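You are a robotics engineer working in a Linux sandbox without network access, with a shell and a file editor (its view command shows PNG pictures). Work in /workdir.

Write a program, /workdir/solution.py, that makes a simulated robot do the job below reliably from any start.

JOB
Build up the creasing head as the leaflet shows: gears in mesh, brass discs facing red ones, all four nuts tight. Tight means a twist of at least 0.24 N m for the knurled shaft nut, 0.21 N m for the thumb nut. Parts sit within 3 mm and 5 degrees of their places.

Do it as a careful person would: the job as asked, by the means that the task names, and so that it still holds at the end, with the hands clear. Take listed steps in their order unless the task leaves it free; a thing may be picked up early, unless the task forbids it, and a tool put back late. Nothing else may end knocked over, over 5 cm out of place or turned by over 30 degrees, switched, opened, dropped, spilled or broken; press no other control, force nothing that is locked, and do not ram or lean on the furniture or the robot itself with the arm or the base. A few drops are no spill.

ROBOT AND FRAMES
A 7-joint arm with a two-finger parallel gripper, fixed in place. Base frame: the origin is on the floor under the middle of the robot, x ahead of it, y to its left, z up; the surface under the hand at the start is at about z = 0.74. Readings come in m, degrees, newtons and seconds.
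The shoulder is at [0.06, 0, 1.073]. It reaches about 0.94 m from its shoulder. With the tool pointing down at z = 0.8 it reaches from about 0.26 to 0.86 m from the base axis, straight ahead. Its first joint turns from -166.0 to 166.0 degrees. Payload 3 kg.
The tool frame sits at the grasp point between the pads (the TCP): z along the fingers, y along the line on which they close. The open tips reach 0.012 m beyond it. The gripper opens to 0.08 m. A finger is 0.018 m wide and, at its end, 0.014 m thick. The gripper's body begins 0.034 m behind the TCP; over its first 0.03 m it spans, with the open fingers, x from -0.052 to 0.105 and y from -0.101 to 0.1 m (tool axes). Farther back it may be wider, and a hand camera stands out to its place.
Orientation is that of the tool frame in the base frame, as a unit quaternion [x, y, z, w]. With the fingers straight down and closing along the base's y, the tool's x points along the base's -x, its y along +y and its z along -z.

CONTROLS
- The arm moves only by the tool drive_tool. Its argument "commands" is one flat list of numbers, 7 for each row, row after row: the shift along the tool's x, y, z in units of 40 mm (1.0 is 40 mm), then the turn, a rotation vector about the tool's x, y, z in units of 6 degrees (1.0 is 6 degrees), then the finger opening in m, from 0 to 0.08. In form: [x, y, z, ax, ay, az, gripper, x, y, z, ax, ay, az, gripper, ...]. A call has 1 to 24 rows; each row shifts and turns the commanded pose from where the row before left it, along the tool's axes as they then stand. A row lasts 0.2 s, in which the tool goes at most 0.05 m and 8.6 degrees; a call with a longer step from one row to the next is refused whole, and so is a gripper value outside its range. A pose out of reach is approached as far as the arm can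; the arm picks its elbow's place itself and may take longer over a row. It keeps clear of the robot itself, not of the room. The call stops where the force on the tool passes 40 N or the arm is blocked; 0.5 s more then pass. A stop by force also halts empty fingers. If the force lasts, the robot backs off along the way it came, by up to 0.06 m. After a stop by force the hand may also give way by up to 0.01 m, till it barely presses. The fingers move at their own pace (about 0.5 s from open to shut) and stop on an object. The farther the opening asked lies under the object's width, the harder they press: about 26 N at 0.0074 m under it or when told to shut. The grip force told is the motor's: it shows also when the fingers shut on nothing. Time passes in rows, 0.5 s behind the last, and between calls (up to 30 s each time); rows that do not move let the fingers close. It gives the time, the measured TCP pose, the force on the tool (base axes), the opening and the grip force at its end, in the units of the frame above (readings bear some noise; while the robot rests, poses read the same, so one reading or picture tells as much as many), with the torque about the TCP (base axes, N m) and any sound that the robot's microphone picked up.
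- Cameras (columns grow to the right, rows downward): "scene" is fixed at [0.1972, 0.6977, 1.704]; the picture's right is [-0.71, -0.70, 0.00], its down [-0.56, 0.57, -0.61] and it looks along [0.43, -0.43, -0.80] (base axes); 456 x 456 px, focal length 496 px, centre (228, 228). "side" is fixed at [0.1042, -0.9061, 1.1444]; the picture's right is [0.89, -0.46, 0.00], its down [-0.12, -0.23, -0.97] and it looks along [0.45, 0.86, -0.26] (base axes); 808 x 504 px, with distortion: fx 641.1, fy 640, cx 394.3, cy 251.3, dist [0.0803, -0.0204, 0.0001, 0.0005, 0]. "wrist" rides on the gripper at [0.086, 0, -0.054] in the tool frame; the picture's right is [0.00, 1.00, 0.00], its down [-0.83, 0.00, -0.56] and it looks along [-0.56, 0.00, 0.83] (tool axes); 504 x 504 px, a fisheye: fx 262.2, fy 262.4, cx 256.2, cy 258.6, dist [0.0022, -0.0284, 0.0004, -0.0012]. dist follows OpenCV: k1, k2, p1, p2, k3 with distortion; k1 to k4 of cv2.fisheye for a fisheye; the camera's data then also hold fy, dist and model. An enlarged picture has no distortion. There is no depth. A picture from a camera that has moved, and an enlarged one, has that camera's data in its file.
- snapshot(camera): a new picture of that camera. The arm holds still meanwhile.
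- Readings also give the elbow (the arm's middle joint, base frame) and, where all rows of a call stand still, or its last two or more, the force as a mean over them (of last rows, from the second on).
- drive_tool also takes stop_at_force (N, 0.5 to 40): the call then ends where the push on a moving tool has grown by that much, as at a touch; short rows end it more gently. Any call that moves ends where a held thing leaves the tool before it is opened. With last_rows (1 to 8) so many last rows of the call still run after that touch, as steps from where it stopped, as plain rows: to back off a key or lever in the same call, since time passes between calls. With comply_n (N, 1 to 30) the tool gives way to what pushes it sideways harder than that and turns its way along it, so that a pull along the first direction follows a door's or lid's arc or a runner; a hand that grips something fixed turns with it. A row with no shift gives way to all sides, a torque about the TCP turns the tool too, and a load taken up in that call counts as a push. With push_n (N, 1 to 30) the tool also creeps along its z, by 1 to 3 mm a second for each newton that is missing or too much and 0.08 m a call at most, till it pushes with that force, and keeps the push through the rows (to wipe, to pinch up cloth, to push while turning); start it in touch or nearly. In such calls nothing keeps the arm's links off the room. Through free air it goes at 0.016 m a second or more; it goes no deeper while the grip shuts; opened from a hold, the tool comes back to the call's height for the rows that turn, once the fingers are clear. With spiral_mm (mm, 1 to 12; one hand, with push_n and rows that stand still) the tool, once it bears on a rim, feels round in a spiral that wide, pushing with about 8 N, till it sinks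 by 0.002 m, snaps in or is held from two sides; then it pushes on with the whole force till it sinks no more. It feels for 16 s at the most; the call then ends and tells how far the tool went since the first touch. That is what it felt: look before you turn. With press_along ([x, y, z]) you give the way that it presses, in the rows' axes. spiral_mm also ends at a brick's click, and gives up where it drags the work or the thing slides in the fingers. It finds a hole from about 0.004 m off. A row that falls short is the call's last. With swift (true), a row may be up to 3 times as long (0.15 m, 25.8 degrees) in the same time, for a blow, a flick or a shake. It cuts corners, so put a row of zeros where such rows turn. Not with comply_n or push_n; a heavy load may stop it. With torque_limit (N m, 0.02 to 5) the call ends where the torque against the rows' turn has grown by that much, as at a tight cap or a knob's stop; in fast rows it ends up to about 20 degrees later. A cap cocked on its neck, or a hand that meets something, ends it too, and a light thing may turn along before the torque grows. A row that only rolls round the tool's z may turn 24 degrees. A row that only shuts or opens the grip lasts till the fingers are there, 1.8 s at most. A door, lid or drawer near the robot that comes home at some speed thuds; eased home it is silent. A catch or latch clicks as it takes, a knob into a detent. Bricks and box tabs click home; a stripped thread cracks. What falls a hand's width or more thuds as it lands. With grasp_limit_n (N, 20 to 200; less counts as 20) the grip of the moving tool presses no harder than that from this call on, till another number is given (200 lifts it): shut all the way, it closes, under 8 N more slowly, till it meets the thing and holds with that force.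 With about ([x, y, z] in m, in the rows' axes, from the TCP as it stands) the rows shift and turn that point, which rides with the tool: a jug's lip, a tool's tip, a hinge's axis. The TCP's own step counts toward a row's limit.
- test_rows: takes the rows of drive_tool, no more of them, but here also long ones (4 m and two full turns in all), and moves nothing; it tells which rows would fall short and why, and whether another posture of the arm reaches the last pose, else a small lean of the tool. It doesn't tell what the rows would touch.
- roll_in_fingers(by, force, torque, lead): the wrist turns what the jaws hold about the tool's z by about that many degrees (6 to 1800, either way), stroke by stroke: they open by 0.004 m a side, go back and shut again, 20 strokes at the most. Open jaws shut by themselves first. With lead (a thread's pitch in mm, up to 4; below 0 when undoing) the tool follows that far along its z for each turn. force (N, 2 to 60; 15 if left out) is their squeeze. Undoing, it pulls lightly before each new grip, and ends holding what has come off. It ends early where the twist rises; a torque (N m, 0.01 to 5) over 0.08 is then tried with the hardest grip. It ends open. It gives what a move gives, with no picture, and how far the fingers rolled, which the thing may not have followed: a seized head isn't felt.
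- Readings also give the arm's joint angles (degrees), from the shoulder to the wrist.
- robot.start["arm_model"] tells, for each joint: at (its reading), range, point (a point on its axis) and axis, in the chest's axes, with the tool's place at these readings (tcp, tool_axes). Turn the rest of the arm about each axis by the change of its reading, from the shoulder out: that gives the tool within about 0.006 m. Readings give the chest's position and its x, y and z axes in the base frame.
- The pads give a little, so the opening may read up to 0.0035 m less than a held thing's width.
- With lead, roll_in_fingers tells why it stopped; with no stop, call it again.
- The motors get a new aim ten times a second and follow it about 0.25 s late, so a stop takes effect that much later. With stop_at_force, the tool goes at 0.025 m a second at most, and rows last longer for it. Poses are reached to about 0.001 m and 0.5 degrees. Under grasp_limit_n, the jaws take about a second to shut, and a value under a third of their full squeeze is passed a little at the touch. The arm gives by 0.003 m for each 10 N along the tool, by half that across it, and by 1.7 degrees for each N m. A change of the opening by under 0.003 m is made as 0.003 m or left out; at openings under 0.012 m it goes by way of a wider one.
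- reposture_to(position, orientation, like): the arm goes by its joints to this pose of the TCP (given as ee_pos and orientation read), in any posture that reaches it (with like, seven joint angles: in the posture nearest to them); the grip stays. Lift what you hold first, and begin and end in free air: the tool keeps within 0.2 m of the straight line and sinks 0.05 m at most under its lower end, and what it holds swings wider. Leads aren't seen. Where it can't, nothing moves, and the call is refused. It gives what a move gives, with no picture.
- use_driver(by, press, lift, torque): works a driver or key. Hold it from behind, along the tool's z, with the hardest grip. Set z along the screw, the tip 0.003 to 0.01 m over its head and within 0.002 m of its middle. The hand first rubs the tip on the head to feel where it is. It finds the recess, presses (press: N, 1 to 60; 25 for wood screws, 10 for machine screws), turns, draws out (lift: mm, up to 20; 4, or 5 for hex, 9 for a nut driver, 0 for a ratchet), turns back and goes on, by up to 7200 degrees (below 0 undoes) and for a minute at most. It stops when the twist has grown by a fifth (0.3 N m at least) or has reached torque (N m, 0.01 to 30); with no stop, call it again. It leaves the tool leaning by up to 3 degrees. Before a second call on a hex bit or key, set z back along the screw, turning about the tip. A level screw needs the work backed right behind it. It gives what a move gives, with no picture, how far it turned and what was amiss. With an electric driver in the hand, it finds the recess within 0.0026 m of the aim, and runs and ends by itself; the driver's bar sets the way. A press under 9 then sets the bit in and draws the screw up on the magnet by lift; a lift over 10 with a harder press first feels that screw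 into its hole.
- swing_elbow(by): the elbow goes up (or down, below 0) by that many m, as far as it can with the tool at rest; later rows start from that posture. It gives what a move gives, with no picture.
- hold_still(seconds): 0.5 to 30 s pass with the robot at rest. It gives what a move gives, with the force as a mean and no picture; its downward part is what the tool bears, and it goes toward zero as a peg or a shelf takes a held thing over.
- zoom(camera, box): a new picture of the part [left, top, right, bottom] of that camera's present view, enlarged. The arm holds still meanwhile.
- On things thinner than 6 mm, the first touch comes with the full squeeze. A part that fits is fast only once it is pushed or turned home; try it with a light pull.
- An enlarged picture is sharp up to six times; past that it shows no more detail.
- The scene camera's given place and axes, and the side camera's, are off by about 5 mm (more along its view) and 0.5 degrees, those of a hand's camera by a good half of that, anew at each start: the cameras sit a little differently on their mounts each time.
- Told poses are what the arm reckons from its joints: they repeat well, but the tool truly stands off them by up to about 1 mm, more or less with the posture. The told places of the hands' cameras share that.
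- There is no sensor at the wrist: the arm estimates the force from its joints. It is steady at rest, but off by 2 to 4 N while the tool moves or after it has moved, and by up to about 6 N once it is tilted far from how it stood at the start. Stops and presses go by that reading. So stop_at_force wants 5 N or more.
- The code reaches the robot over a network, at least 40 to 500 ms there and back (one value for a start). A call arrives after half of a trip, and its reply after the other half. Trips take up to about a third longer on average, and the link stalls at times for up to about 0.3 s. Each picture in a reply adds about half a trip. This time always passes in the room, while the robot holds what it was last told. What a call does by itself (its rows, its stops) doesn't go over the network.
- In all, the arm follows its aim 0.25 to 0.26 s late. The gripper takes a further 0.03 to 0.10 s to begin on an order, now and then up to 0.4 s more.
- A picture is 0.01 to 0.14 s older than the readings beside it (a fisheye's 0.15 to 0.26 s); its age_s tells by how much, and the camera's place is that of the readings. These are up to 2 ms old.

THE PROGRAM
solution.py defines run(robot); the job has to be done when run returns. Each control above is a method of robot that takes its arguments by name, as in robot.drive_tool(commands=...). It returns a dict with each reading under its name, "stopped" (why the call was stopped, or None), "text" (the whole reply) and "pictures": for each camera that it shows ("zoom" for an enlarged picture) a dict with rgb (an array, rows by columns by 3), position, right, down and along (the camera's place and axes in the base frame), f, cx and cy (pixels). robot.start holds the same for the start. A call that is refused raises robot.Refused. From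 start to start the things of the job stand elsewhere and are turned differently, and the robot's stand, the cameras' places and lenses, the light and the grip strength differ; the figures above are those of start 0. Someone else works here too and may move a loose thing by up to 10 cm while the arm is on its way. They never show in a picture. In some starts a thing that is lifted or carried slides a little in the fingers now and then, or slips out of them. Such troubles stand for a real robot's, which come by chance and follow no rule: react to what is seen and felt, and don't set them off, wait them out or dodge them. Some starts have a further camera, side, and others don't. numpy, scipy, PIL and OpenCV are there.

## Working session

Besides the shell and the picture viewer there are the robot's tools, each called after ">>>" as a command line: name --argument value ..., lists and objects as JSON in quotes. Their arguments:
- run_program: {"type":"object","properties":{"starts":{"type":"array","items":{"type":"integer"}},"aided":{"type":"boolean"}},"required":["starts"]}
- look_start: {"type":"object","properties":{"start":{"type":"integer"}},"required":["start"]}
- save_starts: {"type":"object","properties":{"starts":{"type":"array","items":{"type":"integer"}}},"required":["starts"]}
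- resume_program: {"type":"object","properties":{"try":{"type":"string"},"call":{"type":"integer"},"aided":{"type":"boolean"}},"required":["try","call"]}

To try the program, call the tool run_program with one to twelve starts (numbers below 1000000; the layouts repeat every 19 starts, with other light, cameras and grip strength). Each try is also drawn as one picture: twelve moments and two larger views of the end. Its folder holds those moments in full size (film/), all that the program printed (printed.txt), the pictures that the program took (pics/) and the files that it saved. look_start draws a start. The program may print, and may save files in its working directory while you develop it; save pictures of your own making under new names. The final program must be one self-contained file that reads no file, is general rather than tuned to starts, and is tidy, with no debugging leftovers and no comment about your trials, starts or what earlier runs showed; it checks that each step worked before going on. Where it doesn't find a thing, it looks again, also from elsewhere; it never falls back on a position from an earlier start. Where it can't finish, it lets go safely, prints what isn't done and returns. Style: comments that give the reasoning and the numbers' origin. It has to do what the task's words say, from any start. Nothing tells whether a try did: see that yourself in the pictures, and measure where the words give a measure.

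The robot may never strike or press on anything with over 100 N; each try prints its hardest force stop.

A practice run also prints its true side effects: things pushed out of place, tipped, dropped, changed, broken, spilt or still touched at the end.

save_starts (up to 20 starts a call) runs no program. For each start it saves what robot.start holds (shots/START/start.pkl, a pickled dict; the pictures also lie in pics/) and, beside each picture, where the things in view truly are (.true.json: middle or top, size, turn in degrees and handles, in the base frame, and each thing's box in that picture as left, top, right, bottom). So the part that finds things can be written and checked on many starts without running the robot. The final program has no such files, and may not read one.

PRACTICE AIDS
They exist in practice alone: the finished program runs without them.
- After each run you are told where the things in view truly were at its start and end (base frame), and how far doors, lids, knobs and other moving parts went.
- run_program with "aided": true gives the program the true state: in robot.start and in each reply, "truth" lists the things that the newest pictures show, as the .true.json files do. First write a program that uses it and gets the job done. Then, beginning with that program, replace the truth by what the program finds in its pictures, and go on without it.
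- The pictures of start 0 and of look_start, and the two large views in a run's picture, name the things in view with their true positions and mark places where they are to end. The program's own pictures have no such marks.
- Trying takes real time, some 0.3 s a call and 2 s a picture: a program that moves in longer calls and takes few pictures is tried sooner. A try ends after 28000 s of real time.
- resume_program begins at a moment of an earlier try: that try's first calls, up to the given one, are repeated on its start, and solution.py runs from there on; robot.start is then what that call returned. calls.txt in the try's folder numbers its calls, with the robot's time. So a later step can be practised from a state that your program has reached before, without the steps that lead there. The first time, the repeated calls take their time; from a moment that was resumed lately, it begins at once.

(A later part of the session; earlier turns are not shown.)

```bash
cd /workdir && cat src/d_things.py src/f_arm.py
```

```text
# ---------------------------------------------------------------- the things of the job
class Kind:
    """A kind of part. `colour` bounds its tint, less the table's: from, to for each channel.
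    `wall` is its outside from the underside up, as (radius, height) in mm."""

    def __init__(self, name, colour, wall, bore):
        self.name, self.colour, self.bore = name, colour, bore * MM
        self.radius, self.height = np.max(wall, 0) * MM
        self.profile = wall + [(bore + 1, wall[-1][1]), (bore, wall[-1][1] - 1)]


def drum(radius, height, chamfer, *between):
    return [(radius - chamfer, 0), (radius, chamfer), *between, (radius, height - chamfer), (radius - chamfer, height)]


# Sizes and tints as measured in the hand camera's pictures. Shadows change the first two
# channels by under 0.05, so they pass for none of these.
GEAR = Kind("drive gear", (-0.25, 0.03, 0.11, 0.42, -1.5, 0.9), [(27.5, 0), (27.5, 12)], 8.3)
BLUE = Kind("short blue spacer", (-2, -0.15, 0.38, 2, -3, 2), drum(14, 12, 0.6), 8.3)
YELLOW = Kind("long yellow spacer", (-0.05, 0.4, -3, -0.55, -3, 2), drum(14, 28, 0.6), 8.3)
GREEN = Kind("medium green spacer", (-2, -0.3, -2, -0.12, -3, 2), drum(14, 20, 0.6), 8.3)
BRASS = Kind("brass disc", (-0.03, 0.4, -1.1, -0.22, -3, 2), drum(22, 14, 0.5, (22, 5), (24.4, 7.3), (22, 9)), 8.3)
RED = Kind("red disc", (0.45, 3, -0.3, 0.5, -3, 2), drum(24.4, 14, 0.5, (24.4, 4.5), (21.5, 7), (24.4, 9.5)), 8.3)
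SHAFT_NUT = Kind("shaft nut", (-0.2, 0.03, 0.05, 0.4, -1.0, 1.0), drum(16.9, 14, 1), 6.1)
THUMB_NUT = Kind("thumb nut", (-0.3, 0.08, 0.07, 0.5, -4, -0.45), drum(13.9, 14, 1), 4.3)
BAR = Kind("bridge bar", (-0.7, -0.2, -0.1, 0.25, -3, 2), [(15, 0), (15, 12)], 5)
TOOTH, TOOTH_FLANK, GEAR_GROOVE = 18.0, MM * np.array([(22.3, 2.1), (27.5, 0.65)]), 19.5 * MM
BAR_HOLES = MM * np.array([(-92, 6), (-25, 6), (25, 6), (92, 6)])
RINGS = (GEAR, BLUE, YELLOW, GREEN, BRASS, RED, SHAFT_NUT, THUMB_NUT)
BAR_HALF = 110 * MM
PAPER, LEAFLET_HALF, LEAFLET_HEIGHT, LEAFLET_LEAN = (-0.12, 0.06, 0.06, 0.3, -0.05, 1.0), 0.215, 0.31, np.radians(30)

# The base, in its own frame: y along the row of uprights towards the yellow label, x away
# from the labels, z up from the table.
PLATE_HALF, PLATE_RIM, PLATE_TOP = MM * np.array([50.1, 115.1]), 12.5 * MM, 15.3 * MM
TAB_HALF, TAB_TOP = MM * np.array([11, 138]), 8 * MM
LABEL_X, LABEL_Y = MM * np.array([-46.15, -33.85]), MM * np.array([6.85, 43.2])
WASHER_RADIUS, WASHER_RIM, WASHER_TOP, STACK_TOP = 14 * MM, 18.1 * MM, 20 * MM, 134 * MM
SHAFT_Y, SHAFT_RADIUS, SHAFT_TIP, SHAFT_TOP = 25 * MM, 8 * MM, 3.5 * MM, 174 * MM
POST_Y, POST_RADIUS, POST_TOP = 92 * MM, 8.7 * MM, 158.8 * MM
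STUD_RADIUS, STUD_TIP, STUD_TOP = 4 * MM, 2.8 * MM, 186 * MM


@dataclass(eq=False)
class Part:
    """A loose part: the middle of its underside, and how far off that may be. `yaw` is the bar's
    direction, or the way in which a fallen ring's axis leans by `lean` degrees."""
    kind: Kind
    place: np.ndarray
    doubt: float
    yaw: float = 0.0
    lean: float = 0.0

    @property
    def height(self):
        return max(self.kind.height, 2 * self.kind.radius * np.sin(np.radians(self.lean)))

    @property
    def axis(self):
        return turn("z", self.yaw) @ turn("y", self.lean) @ UP


class Frame:
    """A place on the table and a direction."""

    def __init__(self, origin, yaw):
        self.origin, self.yaw, self.axes = np.array(origin, float), yaw, turn("z", yaw)

    def at(self, x, y, z):
        return self.origin + np.stack(np.broadcast_arrays(x, y, z), -1) @ self.axes.T

    def local(self, points):
        return (points - self.origin) @ self.axes


class Base(Frame):
    def hides(self, eye, points, stack_top, plate):
        """Which points are behind the uprights as seen from `eye`, or in line with the plate."""
        eye, points = self.local(eye), self.local(points)
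        rays = points - eye
        hidden = np.zeros(points.shape[:-1], bool)
        for z in (0.0, PLATE_TOP) if plate else ():
            foot = np.abs(eye + rays * ((z - eye[2]) / rays[..., 2:]))[..., :2] - 2 * MM
            hidden |= np.all(foot < PLATE_HALF, -1) | np.all(foot < TAB_HALF, -1)
        columns = [(POST_Y, POST_RADIUS + 1 * MM, STUD_TOP), (SHAFT_Y, SHAFT_RADIUS, SHAFT_TOP),
                   (SHAFT_Y, RED.radius + 1 * MM, stack_top)]
        flat = rays[..., :2]
        for y, radius, top in columns:
            for side in (-1, 1):
                offset = np.array([0, side * y]) - eye[:2]
                share = flat @ offset / np.maximum(np.sum(flat ** 2, -1), 1e-9)
                share = np.clip(share, np.maximum((top - eye[2]) / rays[..., 2], 0), 1)
                hidden |= np.linalg.norm(flat * share[..., None] - offset, axis=-1) < radius + 2 * MM
        return hidden


def floor_grid(x, y, z):
    gx, gy = np.meshgrid(x, y, indexing="ij")
    return np.stack([gx, gy, np.full_like(gx, z)], -1)


def hand_hides(eye, points, place, axes, opening):
    """Which points the palm or a finger covers in the hand camera's picture."""
    eye, rays = (eye - place) @ axes, (points - eye) @ axes
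    back = np.maximum(-rays[..., 0], 1e-6)
    hidden = eye[2] + rays[..., 2] * (eye[0] - 23 * MM) / back < -30 * MM
    for x in np.linspace(-12, 12, 5) * MM:
        y, z = (eye[k] + rays[..., k] * (eye[0] - x) / back for k in (1, 2))
        outside = np.abs(y) - opening / 2
        hidden |= (z < 14 * MM) & (outside > -5 * MM) & (outside < np.clip(24 * MM - z, 17 * MM, 31 * MM))
    return hidden


def likeness(colour, tints):
    """0 to 1: how well the tints lie within the colour's bounds, with soft borders."""
    low, high = np.array(colour[::2], np.float32), np.array(colour[1::2], np.float32)
    inside = np.minimum(tints - low, high - tints) / np.float32([0.06, 0.06, 0.3])
    return np.clip(inside.min(-1) + 0.5, 0, 1)


def annulus(inner, outer, step):
    reach = np.arange(-np.ceil(outer / step), np.ceil(outer / step) + 1) * step
    radius = np.hypot(*np.meshgrid(reach, reach))
    return np.clip(np.minimum(radius - inner, outer - radius) / step + 0.5, 0, 1)


class Plan:
    """A picture redrawn as seen from straight above, in tints less the table's own."""
    STEP = 2 * MM
    LEVEL = 7 * MM      # half the height of most parts: there they show in place from any side

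    def __init__(self, view, middle, half, hides):
        self.view = view
        span = np.arange(-half, half, self.STEP)
        self.grid = floor_grid(middle[0] + span, middle[1] + span, middle[2] + self.LEVEL)
        rgb, seen = view.colours(self.grid)
        rays = unit(self.grid - view.eye)
        self.seen = seen & (rays @ view.axes[2] > 0.56) & (rays[..., 2] < -0.36) & ~hides(self.grid)
        self.tints = cv2.GaussianBlur(tint(rgb), (0, 0), 0.6)
        # The table fills most of the picture below the hand; its light varies from place to place.
        steep = self.seen & (rays[..., 2] < -0.7)
        self.usual = usual = np.median(self.tints[steep if steep.any() else self.seen], 0)
        table = np.float32(self.seen & self.like_table(self.tints - usual, 0.07))
        share = cv2.blur(table, (61, 61))[..., None]
        self.tints -= (cv2.blur(self.tints * table[..., None], (61, 61)) + 0.01 * usual) / (share + 0.01)
        self.table = self.seen & self.like_table(self.tints, 0.06)

    @staticmethod
    def like_table(tints, slack):
        return np.all(np.abs(tints[..., :2]) < slack, -1) & (np.abs(tints[..., 2]) < 0.7)

    def at(self, points):
        """Which of the points are in view, and which of them are bare table."""
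        cells = np.rint((points - self.grid[0, 0])[..., :2] / self.STEP).astype(int)
        inside = np.all((cells >= 0) & (cells < len(self.grid)), -1)
        cells = tuple(np.moveaxis(cells * inside[..., None], -1, 0))
        return self.seen[cells] & inside, self.table[cells] & inside

    def mean(self, values, kernel, window=np.s_[:, :]):
        """The mean over the kernel's seen cells, and their share."""
        seen, kernel = np.float32(self.seen[window]), np.float32(kernel / kernel.sum())
        share = cv2.filter2D(seen, -1, kernel, borderType=cv2.BORDER_CONSTANT)
        total = cv2.filter2D(values[window] * seen, -1, kernel, borderType=cv2.BORDER_CONSTANT)
        return total / np.maximum(share, 0.05), share

    def match(self, kind, like, cell):
        """Slides the ring's outline, drawn out as its height shows from here, round a cell.
        Gives the best score and the ring's place."""
        slant = (self.grid[cell] - self.view.eye)[:2] / (self.view.eye[2] - self.grid[cell][2])
        foot, top = -self.LEVEL * slant, (kind.height - self.LEVEL) * slant
        size = int((kind.radius + np.linalg.norm(top)) / self.STEP) + 6
        offsets = floor_grid(*[np.arange(-size, size + 1) * self.STEP] * 2, 0.0)[..., :2]
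        share = np.clip((offsets - foot) @ (top - foot) / max(np.sum((top - foot) ** 2), 1e-9), 0, 1)
        out = np.linalg.norm(offsets - foot - share[..., None] * (top - foot), axis=-1) - kind.radius
        body = (out < -2 * MM) & (np.linalg.norm(offsets - top, axis=-1) > kind.bore + 1 * MM)
        rim = (out > 2 * MM) & (out < 7 * MM)
        window = tuple(slice(max(c - size - 10, 0), c + size + 11) for c in cell)
        inner, seen = self.mean(like, body, window)
        outer, seen_rim = self.mean(self.table, rim, window)
        score = inner * outer * np.clip(seen / 0.8, 0, 1) * np.clip(seen_rim / 0.6, 0, 1)
        score = cv2.GaussianBlur(score, (0, 0), 0.8)
        score *= np.linalg.norm(self.grid[window] - self.grid[cell], axis=-1) < 20 * MM
        best = np.unravel_index(np.argmax(score), score.shape)
        return score[best], self.grid[window][best] - self.LEVEL * UP

    def doubt(self, place, score):
        """About how far off a place found in this picture is: a pixel's span, more if it fits badly."""
        ray = place - self.view.eye
        return (ray @ ray / -ray[2] / self.view.focal[0] + 0.5 * MM) / score ** 2

    def patches(self, kind):
        """How like the kind each cell is, and the cells where a patch of about its size stands out."""
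        like = likeness(kind.colour, self.tints)
        inner, share = self.mean(like, annulus(kind.bore, 0.9 * kind.radius, self.STEP))
        outer, _ = self.mean(like, annulus(kind.radius + 2 * MM, kind.radius + 8 * MM, self.STEP))
        rough = cv2.GaussianBlur((inner - outer) * np.clip(share / 0.7, 0, 1), (0, 0), 0.8)
        cells = np.argwhere((rough == cv2.dilate(rough, np.ones((15, 15)))) & (rough > 0.35))
        return like, sorted(map(tuple, cells), key=lambda cell: -rough[cell])

    def rings(self):
        """The rings in view: patches of a kind's colour and outline, with bare table round them."""
        found = []
        for kind in RINGS:
            like, cells = self.patches(kind)
            for cell in cells:
                score, place = self.match(kind, like, cell)
                if score > 0.6:
                    found.append(Part(kind, place, self.doubt(place, score)))
        return distinct(found)

    def bars(self):
        """The bar, if all of it is in view."""
        like = np.uint8((likeness(BAR.colour, self.tints) > 0.5) & self.seen)
        count, labels, stats, _ = cv2.connectedComponentsWithStats(like)
        found = []
        for label in np.flatnonzero(stats[1:count, 4] * self.STEP ** 2 > 0.8 * BAR_HALF * 2 * BAR.radius) + 1:
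            points = self.grid[labels == label]
            middle = points.mean(0)
            along, across = np.linalg.svd(points - middle, full_matrices=False)[2][:2]
            ends, sides = (np.percentile((points - middle) @ way, [0.3, 99.7]) for way in (along, across))
            if abs(np.ptp(ends) - 2 * BAR_HALF - 5 * MM) < 15 * MM and np.ptp(sides) < 55 * MM:
                place = middle + ends.mean() * along - self.LEVEL * UP
                found.append(Part(BAR, place, self.doubt(place, 0.8), np.degrees(np.arctan2(along[1], along[0]))))
        return found


def distinct(parts):
    """Of parts found at one place, the surest."""
    kept = []
    for part in sorted(parts, key=lambda part: part.doubt):
        if all(np.linalg.norm(part.place - other.place) > 0.7 * (part.kind.radius + other.kind.radius)
               for other in kept):
            kept.append(part)
    return kept


def on_leaflet(along, up):
    """Points on the leaflet's face, in its own frame: an A3 sheet that leans back by 30 degrees."""
    along, up = np.broadcast_arrays(along, up)
    return np.stack([up * np.sin(LEAFLET_LEAN), along, up * np.cos(LEAFLET_LEAN)], -1).reshape(-1, 3)


def leaflet_hides(leaflet, eye, points):
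    """Which points lie under the leaflet and its stand, or behind it, with 12 mm to spare."""
    x, y, _ = np.moveaxis(leaflet.local(points), -1, 0)
    face = leaflet.axes @ turn("y", np.degrees(LEAFLET_LEAN))
    eye, rays = (eye - leaflet.origin) @ face, (points - eye) @ face
    share = -eye[0] / np.where(np.abs(rays[..., :1]) > 1e-9, rays[..., :1], 1e-9)
    _, along, up = np.moveaxis(eye + share * rays, -1, 0)
    half = LEAFLET_HALF + 12 * MM
    behind = (np.abs(along) < half) & (up < LEAFLET_HEIGHT + 12 * MM) & (np.abs(share[..., 0] - 0.5) < 0.5)
    return behind | (x > 0) & (np.abs(y) < half)


def find_leaflet(plans, base):
    """The leaflet's frame, or None: where white paper lies just inside its edges and not outside."""
    def border(inset):
        half, low = LEAFLET_HALF - inset, np.linspace(0.02, 0.18, 7)
        return np.concatenate([on_leaflet(np.linspace(-half, half, 14), inset),
                               on_leaflet(-half, low), on_leaflet(half, low)])

    strips = np.concatenate([border(inset * MM) for inset in (4, 12, -4, -12)])
    best, score = np.array([0.2, 0.0, 0.0]), 0.0
    for span, step in (((0.12, 0.51, 24), (0.012, 0.015, 4)), ((0.012, 0.021, 4), (0.003, 0.003, 1))):
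        tries = np.stack(np.meshgrid(*[np.arange(-s, s + d / 2, d) for s, d in zip(span, step)]), -1)
        tries = tries.reshape(-1, 3) + best
        points = base.at(*tries.T[:2], 0)[:, None] + strips @ turn("z", base.yaw + tries[:, 2:]).swapaxes(1, 2)
        white, count = np.zeros(points.shape[:2]), np.zeros(points.shape[:2])
        for plan in plans:
            rgb, seen = plan.view.colours(points)
            white += seen * likeness(PAPER, tint(rgb) - plan.usual)
            count += seen
        inside, outside = np.split(white / np.maximum(count, 1), 2, 1)
        scores = inside.mean(1) - outside.mean(1)
        best, score = tries[np.argmax(scores)], scores.max()
    return Frame(base.at(*best[:2], 0), base.yaw + best[2]) if score > 0.3 else None


# ---------------------------------------------------------------- moving and looking
class Arm:
    """Drives the tool to poses given as place, yaw and tilt. Rows are relative, so it keeps
    track of the pose, and takes it anew from each picture and after each stop."""

    def __init__(self, robot):
        self.robot, self.reading = robot, robot.start
        self.lens = robot.start["pictures"]["wrist"]
        self.mount = np.zeros(6)
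        self.opening = OPEN
        self.shoulder = np.add(robot.start["arm_model"]["point"][1], robot.start["chest position"])
        self.seats = []
        self.take_reading()
        self.take_pose(View(self.lens))

    def take_reading(self):
        self.place = np.array(self.reading["ee_pos"], float)
        self.axes = Rotation.from_quat(self.reading["orientation"]).as_matrix()

    def take_pose(self, view):
        """The camera's told pose is steadier than the tool's. The mean over all pictures of how
        the two differ is the camera's seat on the hand, and with it one gives the other."""
        self.take_reading()
        self.seats.append(np.vstack([view.told_eye - self.place, view.told_axes]) @ self.axes)
        seat = np.mean(self.seats, 0)
        self.seat = seat[0], Rotation.from_matrix(seat[1:]).as_matrix()
        self.axes = view.told_axes.T @ self.seat[1]
        self.place = view.told_eye - self.axes @ self.seat[0]

    def view_from(self, place, axes):
        """The hand camera as it would stand with the tool at that pose."""
        right, down, along = self.seat[1] @ axes.T
        told = dict(self.lens, position=place + axes @ self.seat[0], right=right, down=down, along=along)
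        return View(told, self.mount)

    def bearing(self, place):
        return np.degrees(np.arctan2(*(place - self.shoulder)[1::-1]))

    @property
    def yaw(self):
        """The yaw as the last joint has it: within 180 degrees of its range's middle."""
        middle = self.bearing(self.place) + 45
        return middle + wrap(np.degrees(np.arctan2(-self.axes[0, 1], self.axes[1, 1])) - middle)

    @property
    def tilt(self):
        return np.degrees(np.arctan2(self.axes[2, 0], -self.axes[2, 2]))

    def chain(self, angles):
        """For these joint angles: the elbow's swivel, as posture() takes it, and how the tool is
        turned and shifted from its pose in the arm's model."""
        model, turned, shift, pivots = self.robot.start["arm_model"], np.eye(3), np.zeros(3), []
        for at, point, axis, angle in zip(model["at"], model["point"], model["axis"], angles):
            pivots.append(turned @ point + shift)
            step = Rotation.from_rotvec(unit(turned @ axis) * (angle - at), degrees=True).as_matrix()
            turned, shift = step @ turned, step @ (shift - pivots[-1]) + pivots[-1]
        elbow, line = pivots[3] - pivots[1], unit(pivots[4] - pivots[1])
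        up = unit(UP - line[2] * line)
        return np.array([np.arctan2(elbow @ cross(line, up), elbow @ up), *turned.ravel(), *shift])

    @property
    def swivel(self):
        return np.degrees(self.chain(self.reading["joint angles"])[0])

    @property
    def hand(self):
        return self.place, self.axes, self.opening

    @property
    def width(self):
        return self.reading["gripper_width"]

    @property
    def force(self):
        return np.array(self.reading["contact_force"], float)

    @property
    def twist(self):
        return self.reading["torque"][2]

    def follow(self, poses, **options):
        """Goes through (place, axes, opening), a row each. Tells whether it got to the end."""
        for first in range(0, len(poses), 24):
            rows = []
            for place, axes, self.opening in poses[first:first + 24]:
                spin = Rotation.from_matrix(self.axes.T @ axes).as_rotvec(degrees=True)
                rows += [*(place - self.place) @ self.axes / 0.04, *spin / 6, self.opening]
                self.place, self.axes = np.array(place, float), axes
            self.reading = self.robot.drive_tool(commands=[round(float(v), 6) for v in rows], **options)
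            if self.reading["stopped"] or any("out of reach" in key for key in self.reading):
                self.take_reading()
                return False
        return True

    def path(self, place, yaw, tilt, step):
        """Poses on the way, curved round the shoulder so that all of them are within reach."""
        def polar(point):
            return [np.hypot(*(point - self.shoulder)[:2]), self.bearing(point), point[2]]

        start, end = np.array([*polar(self.place), self.yaw, self.tilt]), np.array([*polar(place), yaw, tilt])
        change = end - start
        length = np.linalg.norm([change[0], np.radians(change[1]) * max(start[0], end[0]), change[2]])
        count = int(max(length / step, np.hypot(*change[3:]) / 8.0)) + 1
        return [(self.shoulder * [1, 1, 0] + turn("z", bearing) @ [radius, 0, z], facing(*angles))
                for radius, bearing, z, *angles in start + change * np.arange(1, count + 1)[:, None] / count]

    def move(self, place, yaw=None, tilt=None, opening=None, step=0.048, **options):
        yaw, tilt = self.yaw if yaw is None else yaw, self.tilt if tilt is None else tilt
        opening = self.opening if opening is None else opening
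        return self.follow([(*pose, opening) for pose in self.path(place, yaw, tilt, step)], **options)

    def shift(self, by, step=0.048, **options):
        """A straight move that leaves the tool's axes as they are."""
        count = int(np.linalg.norm(by) / step) + 1
        return self.follow([(self.place + by * (k + 1) / count, self.axes, self.opening) for k in range(count)],
                           **options)

    def grip(self, opening):
        self.follow([(self.place, self.axes, opening)])

    def roll(self, degrees, **options):
        """Turns about the tool's z, clockwise as seen from above, in rows of 24 degrees at most."""
        count = int(abs(degrees) / 23.9) + 1
        turns = turn("z", degrees * np.arange(1, count + 1)[:, None] / count)
        return self.follow([(self.place, self.axes @ turned, self.opening) for turned in turns], **options)

    def lift_elbow(self):
        """Brings the elbow to its highest place, from which it drifts as the arm moves about."""
        angles = np.array(self.reading["joint angles"], float)
        wanted = np.array([0.0, *self.chain(angles)[1:]])
        like = least_squares(lambda tried: self.chain(tried) - wanted, angles).x
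        with suppress(self.robot.Refused):
            self.reading = self.robot.reposture_to(position=list(self.reading["ee_pos"]), like=like.tolist(),
                                                   orientation=list(self.reading["orientation"]))
        self.take_reading()

    def rest(self):
        """Lets the readings settle."""
        self.reading = self.robot.hold_still(seconds=0.5)

    def look(self, points=None):
        """A picture from the hand camera: all of its view, or enlarged round the points."""
        time.sleep(0.3)     # its pictures are up to 0.26 s old
        if points is None:
            picture = self.robot.snapshot(camera="wrist")["pictures"]["wrist"]
        else:
            pixels = self.view_from(self.place, self.axes).project(np.array(points))
            pixels = np.clip(pixels[pixels[:, 0] > -1e3].reshape(-1, 2), 0, 504)
            middle = (pixels.min(0) + pixels.max(0)) / 2 if len(pixels) else np.full(2, 252.0)
            # Under 84 of the 504 px (six times) nothing is gained.
            half = min(np.abs(pixels - middle).max(initial=39) + 3, 252)
            middle = np.clip(middle, half, 504 - half)
            box = [int(v) for v in (*(middle - half), *(middle + half))]
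            picture = self.robot.zoom(camera="wrist", box=box)["pictures"]["zoom"]
        view = View(picture, self.mount)
        self.take_pose(view)
        return view
```

```bash
cd /workdir && cat src/e_bench.py src/g_shapes.py
```

```text
# ---------------------------------------------------------------- room for the hand
LEAST_ROOM = -2.5 * MM      # in the tightest spots, half of the margins may be given up
TILTS = (-26, 42)           # between these, the hand clears the table when the fingertips touch it
FRONT_STEP = 5 * MM
FRONT_X, FRONT_Y = np.arange(-0.4, -0.08, FRONT_STEP), np.arange(-0.4, 0.4, FRONT_STEP)


def column(foot, radius, low, high):
    """Points on an upright cylinder, under 6 mm apart round it and 12 mm apart along it."""
    angles = np.linspace(0, 2 * np.pi, int(radius / MM) + 4, endpoint=False)
    rim = foot + radius * np.stack([np.cos(angles), np.sin(angles), 0 * angles], 1)
    return (rim + np.arange(high, low, -12 * MM)[:, None, None] * UP).reshape(-1, 3)


def slab(frame, half, top):
    """Points on the upper edges of a block."""
    x, y = (np.linspace(-h, h, int(h / (3 * MM)) + 2) for h in half)
    return np.concatenate([frame.at(x, side * half[1], top) for side in (-1, 1)]
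                          + [frame.at(side * half[0], y, top) for side in (-1, 1)])


@dataclass(frozen=True)
class Grasp:
    """How the hand stands at a part. In tight spots it may stay higher by `lift`, or stand
    off along the closing line by `aside`, so that one finger draws the part in. A fallen ring
    is stood up by tilting the hand on by `swing`."""
    yaw: float
    tilt: float = 0.0
    opening: float = OPEN
    lift: float = 0.0
    aside: float = 0.0
    swing: float = 0.0

    @property
    def axes(self):
        return facing(self.yaw, self.tilt)

    @property
    def plain(self):
        return not (self.tilt or self.lift or self.aside or self.swing)

    def place(self, spot):
        """The TCP with the pads' ends round `spot` and their lowest corner just off the table."""
        _, y, z = self.axes.T
        height = -z[2] * TIP_LENGTH + np.hypot(*z[:2]) * 9 * MM + TIP_GAP + self.lift
        return spot - 6 * MM * z * [1, 1, 0] + self.aside * y + height * UP


def shallow_lift(kind):
    """The pads keep 6 mm of a part; the brass disc's rib lies 7 mm under its top."""
    return kind.height - TIP_GAP - (8.6 * MM if kind is BRASS else 6 * MM)


class Bench:
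    """What is known of the table: the base, how far it is built up, the leaflet, the parts."""

    def __init__(self, base, shoulder):
        self.base, self.shoulder, self.swivel = base, shoulder, 0.0
        self.leaflet = None
        self.parts = []
        self.stack = {-1: WASHER_TOP, 1: WASHER_TOP}
        self.bridged = False
        self.blocked = []       # poses at which the arm has met something unknown
        self.bare = np.zeros((len(FRONT_X), len(FRONT_Y)), bool)

    @property
    def front(self):
        """The table in front of the base; `bare` tells where it was last seen so."""
        return self.base.at(FRONT_X[:, None], FRONT_Y, 0)

    def take_in(self, plan):
        """Brings the list of parts up to date with a new picture."""
        found = plan.rings() + plan.bars()

        def outdated(old):
            for new in found:
                apart = np.linalg.norm(new.place - old.place)
                if old.kind is new.kind and (old.kind is BAR or apart < 1.5 * old.kind.radius):
                    return apart > 1.5 * new.doubt or new.doubt < 1.3 * old.doubt
            seen, bare = plan.at(column(old.place, 0.75 * old.kind.radius, 0, 1 * MM))
            return bare.sum() > 0.6 * len(seen)

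        def within_bar(part):
            """The bar's end with its hole can pass for a nut."""
            return part.kind is not BAR and any(
                np.all(np.abs(Frame(bar.place, bar.yaw).local(part.place)) < (BAR_HALF, BAR.radius, 3 * MM))
                for bar in parts if bar.kind is BAR)

        parts = [part for part in self.parts if not outdated(part)] + found
        self.parts = distinct([part for part in parts if not within_bar(part)])
        seen, bare = plan.at(self.front)
        self.bare[seen] = bare[seen]

    def built_up(self, part):
        """The bench at its fullest when that part's turn comes."""
        later = copy(self)
        later.parts, later.stack, later.bridged = [part], {-1: STACK_TOP, 1: STACK_TOP}, part.kind is THUMB_NUT
        return later

    def hides(self, eye, points, plate):
        hidden = self.base.hides(eye, points, max(self.stack.values()), plate)
        return hidden | leaflet_hides(self.leaflet, eye, points) if self.leaflet else hidden

    def free_spots(self, kind, near):
        """Where a part could be put down: in front of the base, within easy reach, with bare
        table all round it. The nearest come first. The bar is to lie along the base."""
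        taken = ~self.bare
        for x, y, _ in self.base.local(self.loose_points()):
            taken[np.abs(FRONT_X - x) < FRONT_STEP] |= np.abs(FRONT_Y - y) < FRONT_STEP
        free = cv2.distanceTransform(np.pad(np.uint8(~taken), 1), cv2.DIST_L2, 5)[1:-1, 1:-1] * FRONT_STEP
        if kind is BAR:
            free = cv2.erode(free, np.ones((1, int(2 * (BAR_HALF - BAR.radius) / FRONT_STEP))))
        spots, free = self.front[::3, ::3].reshape(-1, 3), free[::3, ::3].ravel() - kind.radius
        reach = np.linalg.norm((spots - self.shoulder)[:, :2], axis=1)
        good = (free > 10 * MM) & (reach > 0.36) & (reach < 0.7) & (self.base.local(spots)[:, 0] < -0.14)
        cost = np.linalg.norm(spots - near, axis=1) + 20 * np.maximum(35 * MM - free, 0)
        return spots[good][np.argsort(cost[good])]

    def loose_points(self, without=None):
        points = [np.zeros((0, 3))]
        for part in self.parts:
            if part is without:
                continue
            if part.kind is BAR:
                points.append(slab(Frame(part.place, part.yaw), (BAR_HALF, BAR.radius), BAR.height))
            else:
                points.append(column(part.place, part.kind.radius, 5 * MM, part.height))
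        return np.concatenate(points)

    def obstacles(self, without=None):
        """Points on all that stands on the table. Each thing is taken as solid from its top
        down, so a pose that is free can also be reached from straight above."""
        base = self.base
        points = [self.loose_points(without), slab(base, PLATE_HALF, PLATE_TOP), slab(base, TAB_HALF, TAB_TOP)]
        for side in (-1, 1):
            shaft, post = base.at(0, side * SHAFT_Y, 0), base.at(0, side * POST_Y, 0)
            points += [column(shaft, SHAFT_RADIUS, PLATE_TOP, SHAFT_TOP),
                       column(shaft, RED.radius, PLATE_TOP, self.stack[side]),
                       column(post, POST_RADIUS, PLATE_TOP, POST_TOP), column(post, STUD_RADIUS, POST_TOP, STUD_TOP)]
            if self.stack[side] > WASHER_TOP:
                points.append(column(shaft, GEAR.radius, WASHER_TOP, WASHER_TOP + GEAR.height))
            if self.bridged:
                points.append(column(post, THUMB_NUT.radius, POST_TOP, STUD_TOP))
        if self.bridged:
            points += [slab(base, (BAR.radius, BAR_HALF), top) for top in np.arange(POST_TOP + BAR.height, 0, -0.02)]
        if self.leaflet:
            face = on_leaflet(np.linspace(-1, 1, 31)[:, None] * LEAFLET_HALF, np.linspace(0, LEAFLET_HEIGHT, 22))
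            points.append(self.leaflet.at(*face.T))
        return np.concatenate(points)

    def room(self, place, axes, opening, points, least=-1.0):
        """How much more room than it needs the robot has at a pose; the sum is cut short once
        that is under `least`. Fingers need 3 mm and the hand 5. A touch of the wrist or forearm
        isn't felt, so they need 5 mm with the elbow 4 degrees to either side as well."""
        if any(np.hypot(*(place - at)[:2]) < 25 * MM and place[2] < at[2] + 5 * MM and np.sum(axes * turned) > 2.8
               for at, turned in self.blocked):
            return -1.0
        room = min(lowest(HAND, place, axes) - self.base.origin[2] - 6 * MM,
                   gap(HAND, place, axes, points) - 5 * MM)
        if room > least:
            room = min(room, gap(fingers(opening), place, axes, points) - 3 * MM)
        for swivel in (self.swivel - 4, self.swivel + 4):
            if room > least:
                links = posture(self.shoulder, place, axes, swivel)
                if links is None:
                    return -1.0
                room = min(room, gap(WRIST, *links[0], points) - 5 * MM, gap(FOREARM, *links[1], points) - 5 * MM)
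        return room

    def yaws(self, place, usual, step=7.5):
        """The yaws that the last joint allows there (-209..119 degrees, less a margin), in steps
        from the usual one, the nearest first."""
        bearing = np.degrees(np.arctan2(*(place - self.shoulder)[1::-1]))
        yaws = usual + step * np.arange(-int(360 / step), int(360 / step) + 1)
        return sorted(yaws[(yaws > bearing - 105) & (yaws < bearing + 195)], key=lambda yaw: abs(yaw - usual))

    def roomiest(self, groups, spot):
        """Goes through groups of grasps, the most wanted first, till one has 3 mm of room to
        spare. A later group has to be clearly better. Gives the grasp, or None, and its room."""
        points = self.obstacles()
        best, most = None, LEAST_ROOM
        for group in groups:
            least = most + (1 * MM if best else 0)
            for grasp in group:
                room = self.room(grasp.place(spot), grasp.axes, grasp.opening, points, least)
                if room > least:
                    best, most, least = grasp, room, room + 0.2 * MM
                    if room > 3 * MM:
                        return best, most
            if most > 0.5 * MM and (best.plain or best.swing):
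                break
        return best, most

    def righting(self, part, opening):
        """Grasps across a fallen ring from which tilting the hand stands it up, the least tilted
        first. A ring that is let go leaning by under 27 degrees drops on its face: even the
        tallest topples only from 45 on."""
        grasps = []
        for yaw, tilt in product(self.yaws(part.place, part.yaw, 180), sorted(range(TILTS[0], TILTS[1] + 1, 4), key=abs)):
            level = wrap(tilt - part.lean * np.cos(np.radians(yaw - part.yaw)) - 10, 180) + 10
            end = np.clip(level, *TILTS)
            if abs(level - end) < 27:
                grasps.append(Grasp(yaw, tilt, opening, swing=end - tilt))
        return sorted(grasps, key=lambda grasp: abs(grasp.tilt) + abs(grasp.tilt + grasp.swing) - 2 * abs(grasp.swing))

    def grasp(self, part):
        """The best way to take a part: upright and deep if that can be done."""
        kind = part.kind
        if kind is BAR or part.lean > 45:
            yaws = self.yaws(part.place, part.yaw, 180 if kind is BAR else 90)
        else:
            yaws = self.yaws(part.place, self.base.yaw + 90)
        openings = [min(2 * kind.radius + extra, OPEN) for extra in (16 * MM, 9 * MM)]
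        shallow, aside = shallow_lift(kind), OPEN / 2 - kind.radius - 6.5 * MM

        def groups():
            if part.lean:
                yield from ([grasp] for grasp in self.righting(part, openings[0]))
            for lift, asides in ((0, [0]), (shallow, [0]), (shallow, [-aside, aside])):
                for tilt in range(0, 45, 4):
                    yield [Grasp(yaw, sign * tilt, opening, lift, off) for off in asides
                           for opening in ([OPEN] if off else openings)
                           for yaw in yaws for sign in ((1, -1) if tilt else (1,))]

        return self.roomiest(groups(), part.place)

    def drag(self, part):
        """For a part that the fingers cannot get round: a trail of (grasp, shift) on which a
        fingertip on its top draws it to, or towards, a place where it can be taken. Or None."""
        kind, points = part.kind, self.obstacles(without=part)
        if kind is BAR:
            yaws, takes = (self.yaws(part.place, part.yaw + turned, 180) for turned in (90, 0))
            tips, swerves = [(OPEN, 0)], [0]
            body = [-BAR_HALF, BAR_HALF, -BAR.radius, BAR.radius, -0.03, 0.03, 0]
        else:
            yaws, takes = (self.yaws(part.place, self.base.yaw, step) for step in (7.5, 15))
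            # Standing 10 mm off the part's middle gains reach, and does not yet tip it.
            tips = [(0, 0)] + [(OPEN, side * (FINGERTIP + off)) for off in (0, 10 * MM) for side in (-1, 1)]
            swerves = [0, -3, 3]
            body = [-kind.radius, kind.radius, -kind.radius, kind.radius, -0.03, 0.03, kind.radius]
        tilts, wide = sorted(range(-36, 37, 4), key=abs), min(2 * kind.radius + 16 * MM, OPEN)

        def room(grasp, by, least=LEAST_ROOM):
            return min(self.room(grasp.place(part.place + by), grasp.axes, grasp.opening, points, least), 3 * MM)

        def leeway(by):
            return min(gap(np.array([body]), part.place + by, turn("z", part.yaw), points), 4 * MM)

        def trail(touch, shifts):
            """The hand swerves on the way as it has to, and goes till it would get cramped."""
            steps, least = [(touch, np.zeros(3))], min(room(touch, 0), 0) - 0.3 * MM
            for by in shifts:
                touch = max((replace(touch, yaw=touch.yaw + swerve, tilt=touch.tilt + lean)
                             for swerve in swerves for lean in (0, -2, 2)), key=lambda grasp: room(grasp, by))
                if room(touch, by) < max(least, LEAST_ROOM):
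                    break
                steps.append((touch, by))
            return steps

        touches = [Grasp(yaw, tilt, opening, part.height - TIP_GAP, aside)
                   for tilt in tilts for opening, aside in tips for yaw in yaws]
        touches = sorted(touches, key=lambda touch: -room(touch, 0))[:4]
        touches = [touch for touch in touches if room(touch, 0) > LEAST_ROOM]
        upright = [Grasp(yaw, 0, wide) for yaw in takes]
        askew = [Grasp(yaw, tilt, wide, shallow_lift(kind)) for tilt in tilts[:9] for yaw in takes]
        lengths, best, least = np.arange(5, 121, 5)[:, None] * MM, None, np.inf
        for grasps, wanted in ((upright, 2 * MM), (askew, -0.5 * MM)):
            for way in turn("z", self.base.yaw + np.arange(0, 360, 15)[:, None])[:, :, 0]:
                shifts = list(takewhile(lambda by: leeway(by) > leeway(0) - 0.5 * MM, lengths * way))
                count = next((count for count in range(4, len(shifts) + 1, 2)
                              if any(room(grasp, shifts[count - 1], wanted) > wanted for grasp in grasps)), 0)
                steps = max((trail(touch, shifts[:count]) for touch in touches), key=len, default=[])
                # A step that is left for a further drag counts as ten.
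                cost = count + 10 * (count + 1 - len(steps))
                if len(steps) > 2 and cost < least:
                    best, least = steps, cost
            if least <= len(lengths):
                break
        return best


# ---------------------------------------------------------------- the parts' outlines
# In a part's own frame: z up from the middle of its underside, x along the bar or a gear's tooth.
def turned_outline(profile, eye, count=40):
    """What shows of a turned part. The profile lists (radius, height) from the underside's
    rim round the outside to the bore; an edge shows where a face next to it does, unless a
    higher rim covers it."""
    corners = np.array(profile) * MM
    sides = np.diff(np.vstack([corners[0] * [0, 1], corners, corners[-1] * [1, 0]]), axis=0)
    normals = unit(sides[:, ::-1] * [1, -1])
    angles = (np.arange(count) + 0.5) * 2 * np.pi / count
    radial = np.stack([np.cos(angles), np.sin(angles), 0 * angles], 1)
    outline = []
    for k, (radius, z) in enumerate(corners):
        rays = unit(eye - radius * radial - z * UP)
        shows = (normals[k:k + 2] @ [np.sum(rays * radial, 1), rays[:, 2]]).max(0) > 0.1
        for rim, level in corners[k + 1:-2]:
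            if eye[2] > level:
                shows &= np.hypot(*(radius * radial + rays * (level - z) / rays[:, 2:]).T[:2]) > rim + 0.1 * MM
        outline.append(arc(z * UP, radius, angles[shows]))
        if k and normals[k, 0] > 0.95 and sides[k, 1] > 5.5 * MM:
            outline += flanks(np.zeros(3), radius, z - sides[k, 1], z, eye, count=int(sides[k, 1] / (3 * MM)) + 1)
    return outline


def outline_of(kind, eye):
    """A part's edges as seen from `eye`."""
    round_about = np.linspace(0, 2 * np.pi, 20, endpoint=False)
    top = kind.height * UP
    if kind is BAR:
        outline = [arc(top + [x, 0, 0], radius, round_about) for x, radius in BAR_HOLES]
        for side in (-1, 1):
            x, y = np.array([BAR_HALF, 0, 0]), np.array([0, BAR.radius, 0])
            outline += [segment(top + side * y - x, top + side * y + x, side * unit(y), count=30),
                        segment(top + side * x - y, top + side * x + y, side * unit(x), count=5)]
        return outline
    outline = turned_outline(kind.profile, eye)
    if kind is GEAR:
        outline = outline[-2:] + [arc(top, GEAR_GROOVE, round_about)]
        for tooth in turn("z", np.arange(0, 360, TOOTH)[:, None]):
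            for side in (-1, 1):
                root, tip = (tooth @ [radius, side * half, GEAR.height] for radius, half in TOOTH_FLANK)
                outline.append(segment(root, tip, side * tooth[:, 1], count=2))
    return outline


@dataclass
class Sighting:
    """A part's pose as fitted, its shift (m) and its turns about x, y and z (degrees) from the
    expected one, and the share of its outline that was found."""
    place: np.ndarray
    axes: np.ndarray
    shift: np.ndarray
    turns: np.ndarray
    share: float


FIXED = (0, 0, 0.1)
ANY_TOOTH = (-9, 7.5, 1.5)
SURE = 0.4      # fits to a part that is there find over half of its outline, others under a quarter


def locate(view, kind, place, axes, shifts, turns, hides=None, frame=None):
    """Looks for a part near the pose (place, axes). `shifts` (mm, along the axes or those of
    `frame`) and `turns` each give three times from, to and step. All of these poses are tried,
    then the best is fitted, with the step as its leeway."""
    frame = axes if frame is None else frame

    def poses(off):
        return place + off[..., :3] @ frame.T, axes @ Rotation.from_euler("XYZ", off[..., 3:], degrees=True).as_matrix()

    def model(off):
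        origin, turned = poses(off)
        return [(view, [(origin + points @ turned.T, tangents @ turned.T, outward @ turned.T, None)])]

    def samples(off):
        origin, turned = poses(off)
        outline = outline_of(kind, (view.eye - origin) @ turned)
        local = [np.concatenate([edge[k] for edge in outline]) for k in range(3)]
        world = origin + local[0] @ turned.T
        shown = view.holds(view.project(world), 3)
        if hides:
            shown &= ~hides(world)
        return [values[shown] for values in local]

    ranges = np.vstack([np.array(shifts) * MM, turns])
    nothing = Sighting(place, axes, np.zeros(3), np.zeros(3), 0.0)
    points, tangents, outward = samples(np.zeros(6))
    if len(points) < 20:
        return nothing
    scale = view.focal[0] * MM / np.linalg.norm(place - view.eye)
    tries = np.stack(np.meshgrid(*[np.arange(low, high + step / 2, step) for low, high, step in ranges]), -1)
    tries = tries.reshape(-1, 6)
    normals = in_picture(view, model(np.zeros(6))[0][1])[1]
    origins, turned = poses(tries)
    off = tries[np.argmax(edge_scores(view, origins[:, None] + points @ turned.swapaxes(1, 2), normals, 0.4 * scale))]
    for reaches in ((1.2, 0.8), (0.6, 0.4, 0.3)):
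        points, tangents, outward = samples(off)
        if len(points) < 20:
            return nothing
        off, (hits,) = fit_outlines(model, off, ranges[:, 2], np.maximum(scale * np.array(reaches), 1.5))
    return Sighting(*poses(off), off[:3], off[3:], hits.mean())


def locate_fallen(view, kind, middle, table, hides, may_rest, axis):
    """Looks along the line of sight to `middle` for a ring that has been dropped: level, leaning or
    on its side, on the table or as high as the plate, as far as may_rest(middle, raised, leaning)
    allows. A spacer can look square from two sides, so a fit that keeps the `axis` seen before is
    preferred. Gives the part and the share of its outline that was found."""
    ray = unit(middle - view.eye)
    right = unit(cross(ray, view.axes[1]))
    frame = np.stack([right, cross(ray, right), ray], 1)
    turns = [(-6, 6, 6)] * 2 + [(-9, 4.5, 4.5) if kind is GEAR else FIXED]
    best, most = Sighting(middle, np.eye(3), np.zeros(3), np.zeros(3), 0.0), 0.0
    for lean, yaws in ((0, [0]), (18, range(0, 360, 60)), (36, range(0, 360, 30)), (90, range(0, 180, 18))):
        rest = kind.height / 2 * np.cos(np.radians(lean)) + kind.radius * np.sin(np.radians(lean))
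        for yaw, floor in product(yaws, (0, PLATE_TOP)):
            centre, leaning = view.eye + ray * (table + floor + rest - view.eye[2]) / ray[2], 0 < lean < 90
            if may_rest(centre, floor > 0, leaning):
                axes = turn("z", yaw) @ turn("y", lean)
                axes = axes * [1, -1, -1] if axes[:, 2] @ ray > 0 else axes
                shifts = [(-7.5, 7.5, 1.25)] * 2 + [(0, 0, 3 if floor or leaning else 1)]
                seen = locate(view, kind, centre - kind.height / 2 * axes[:, 2], axes, shifts, turns, hides, frame)
                score = seen.share + 0.15 * (abs(seen.axes[:, 2] @ axis) > 0.96) - 0.05 * (floor > 0) - 0.05 * leaning
                if score > most:
                    best, most = seen, score
    centre, axis = best.place + kind.height / 2 * best.axes[:, 2], best.axes[:, 2] * np.sign(best.axes[2, 2])
    # A lean that is within 15 degrees of level or of lying makes no odds to the grasp.
    lean = np.degrees(np.arccos(min(axis[2], 1.0)))
    lean = 0.0 if lean < 15 else 90.0 if lean > 75 else lean
    part = Part(kind, centre, 1.5 * MM, np.degrees(np.arctan2(axis[1], axis[0])), lean)
    foot = centre[2] - part.height / 2
    part.place[2] = foot if foot > table + 3 * MM else table
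    return part, best.share
```

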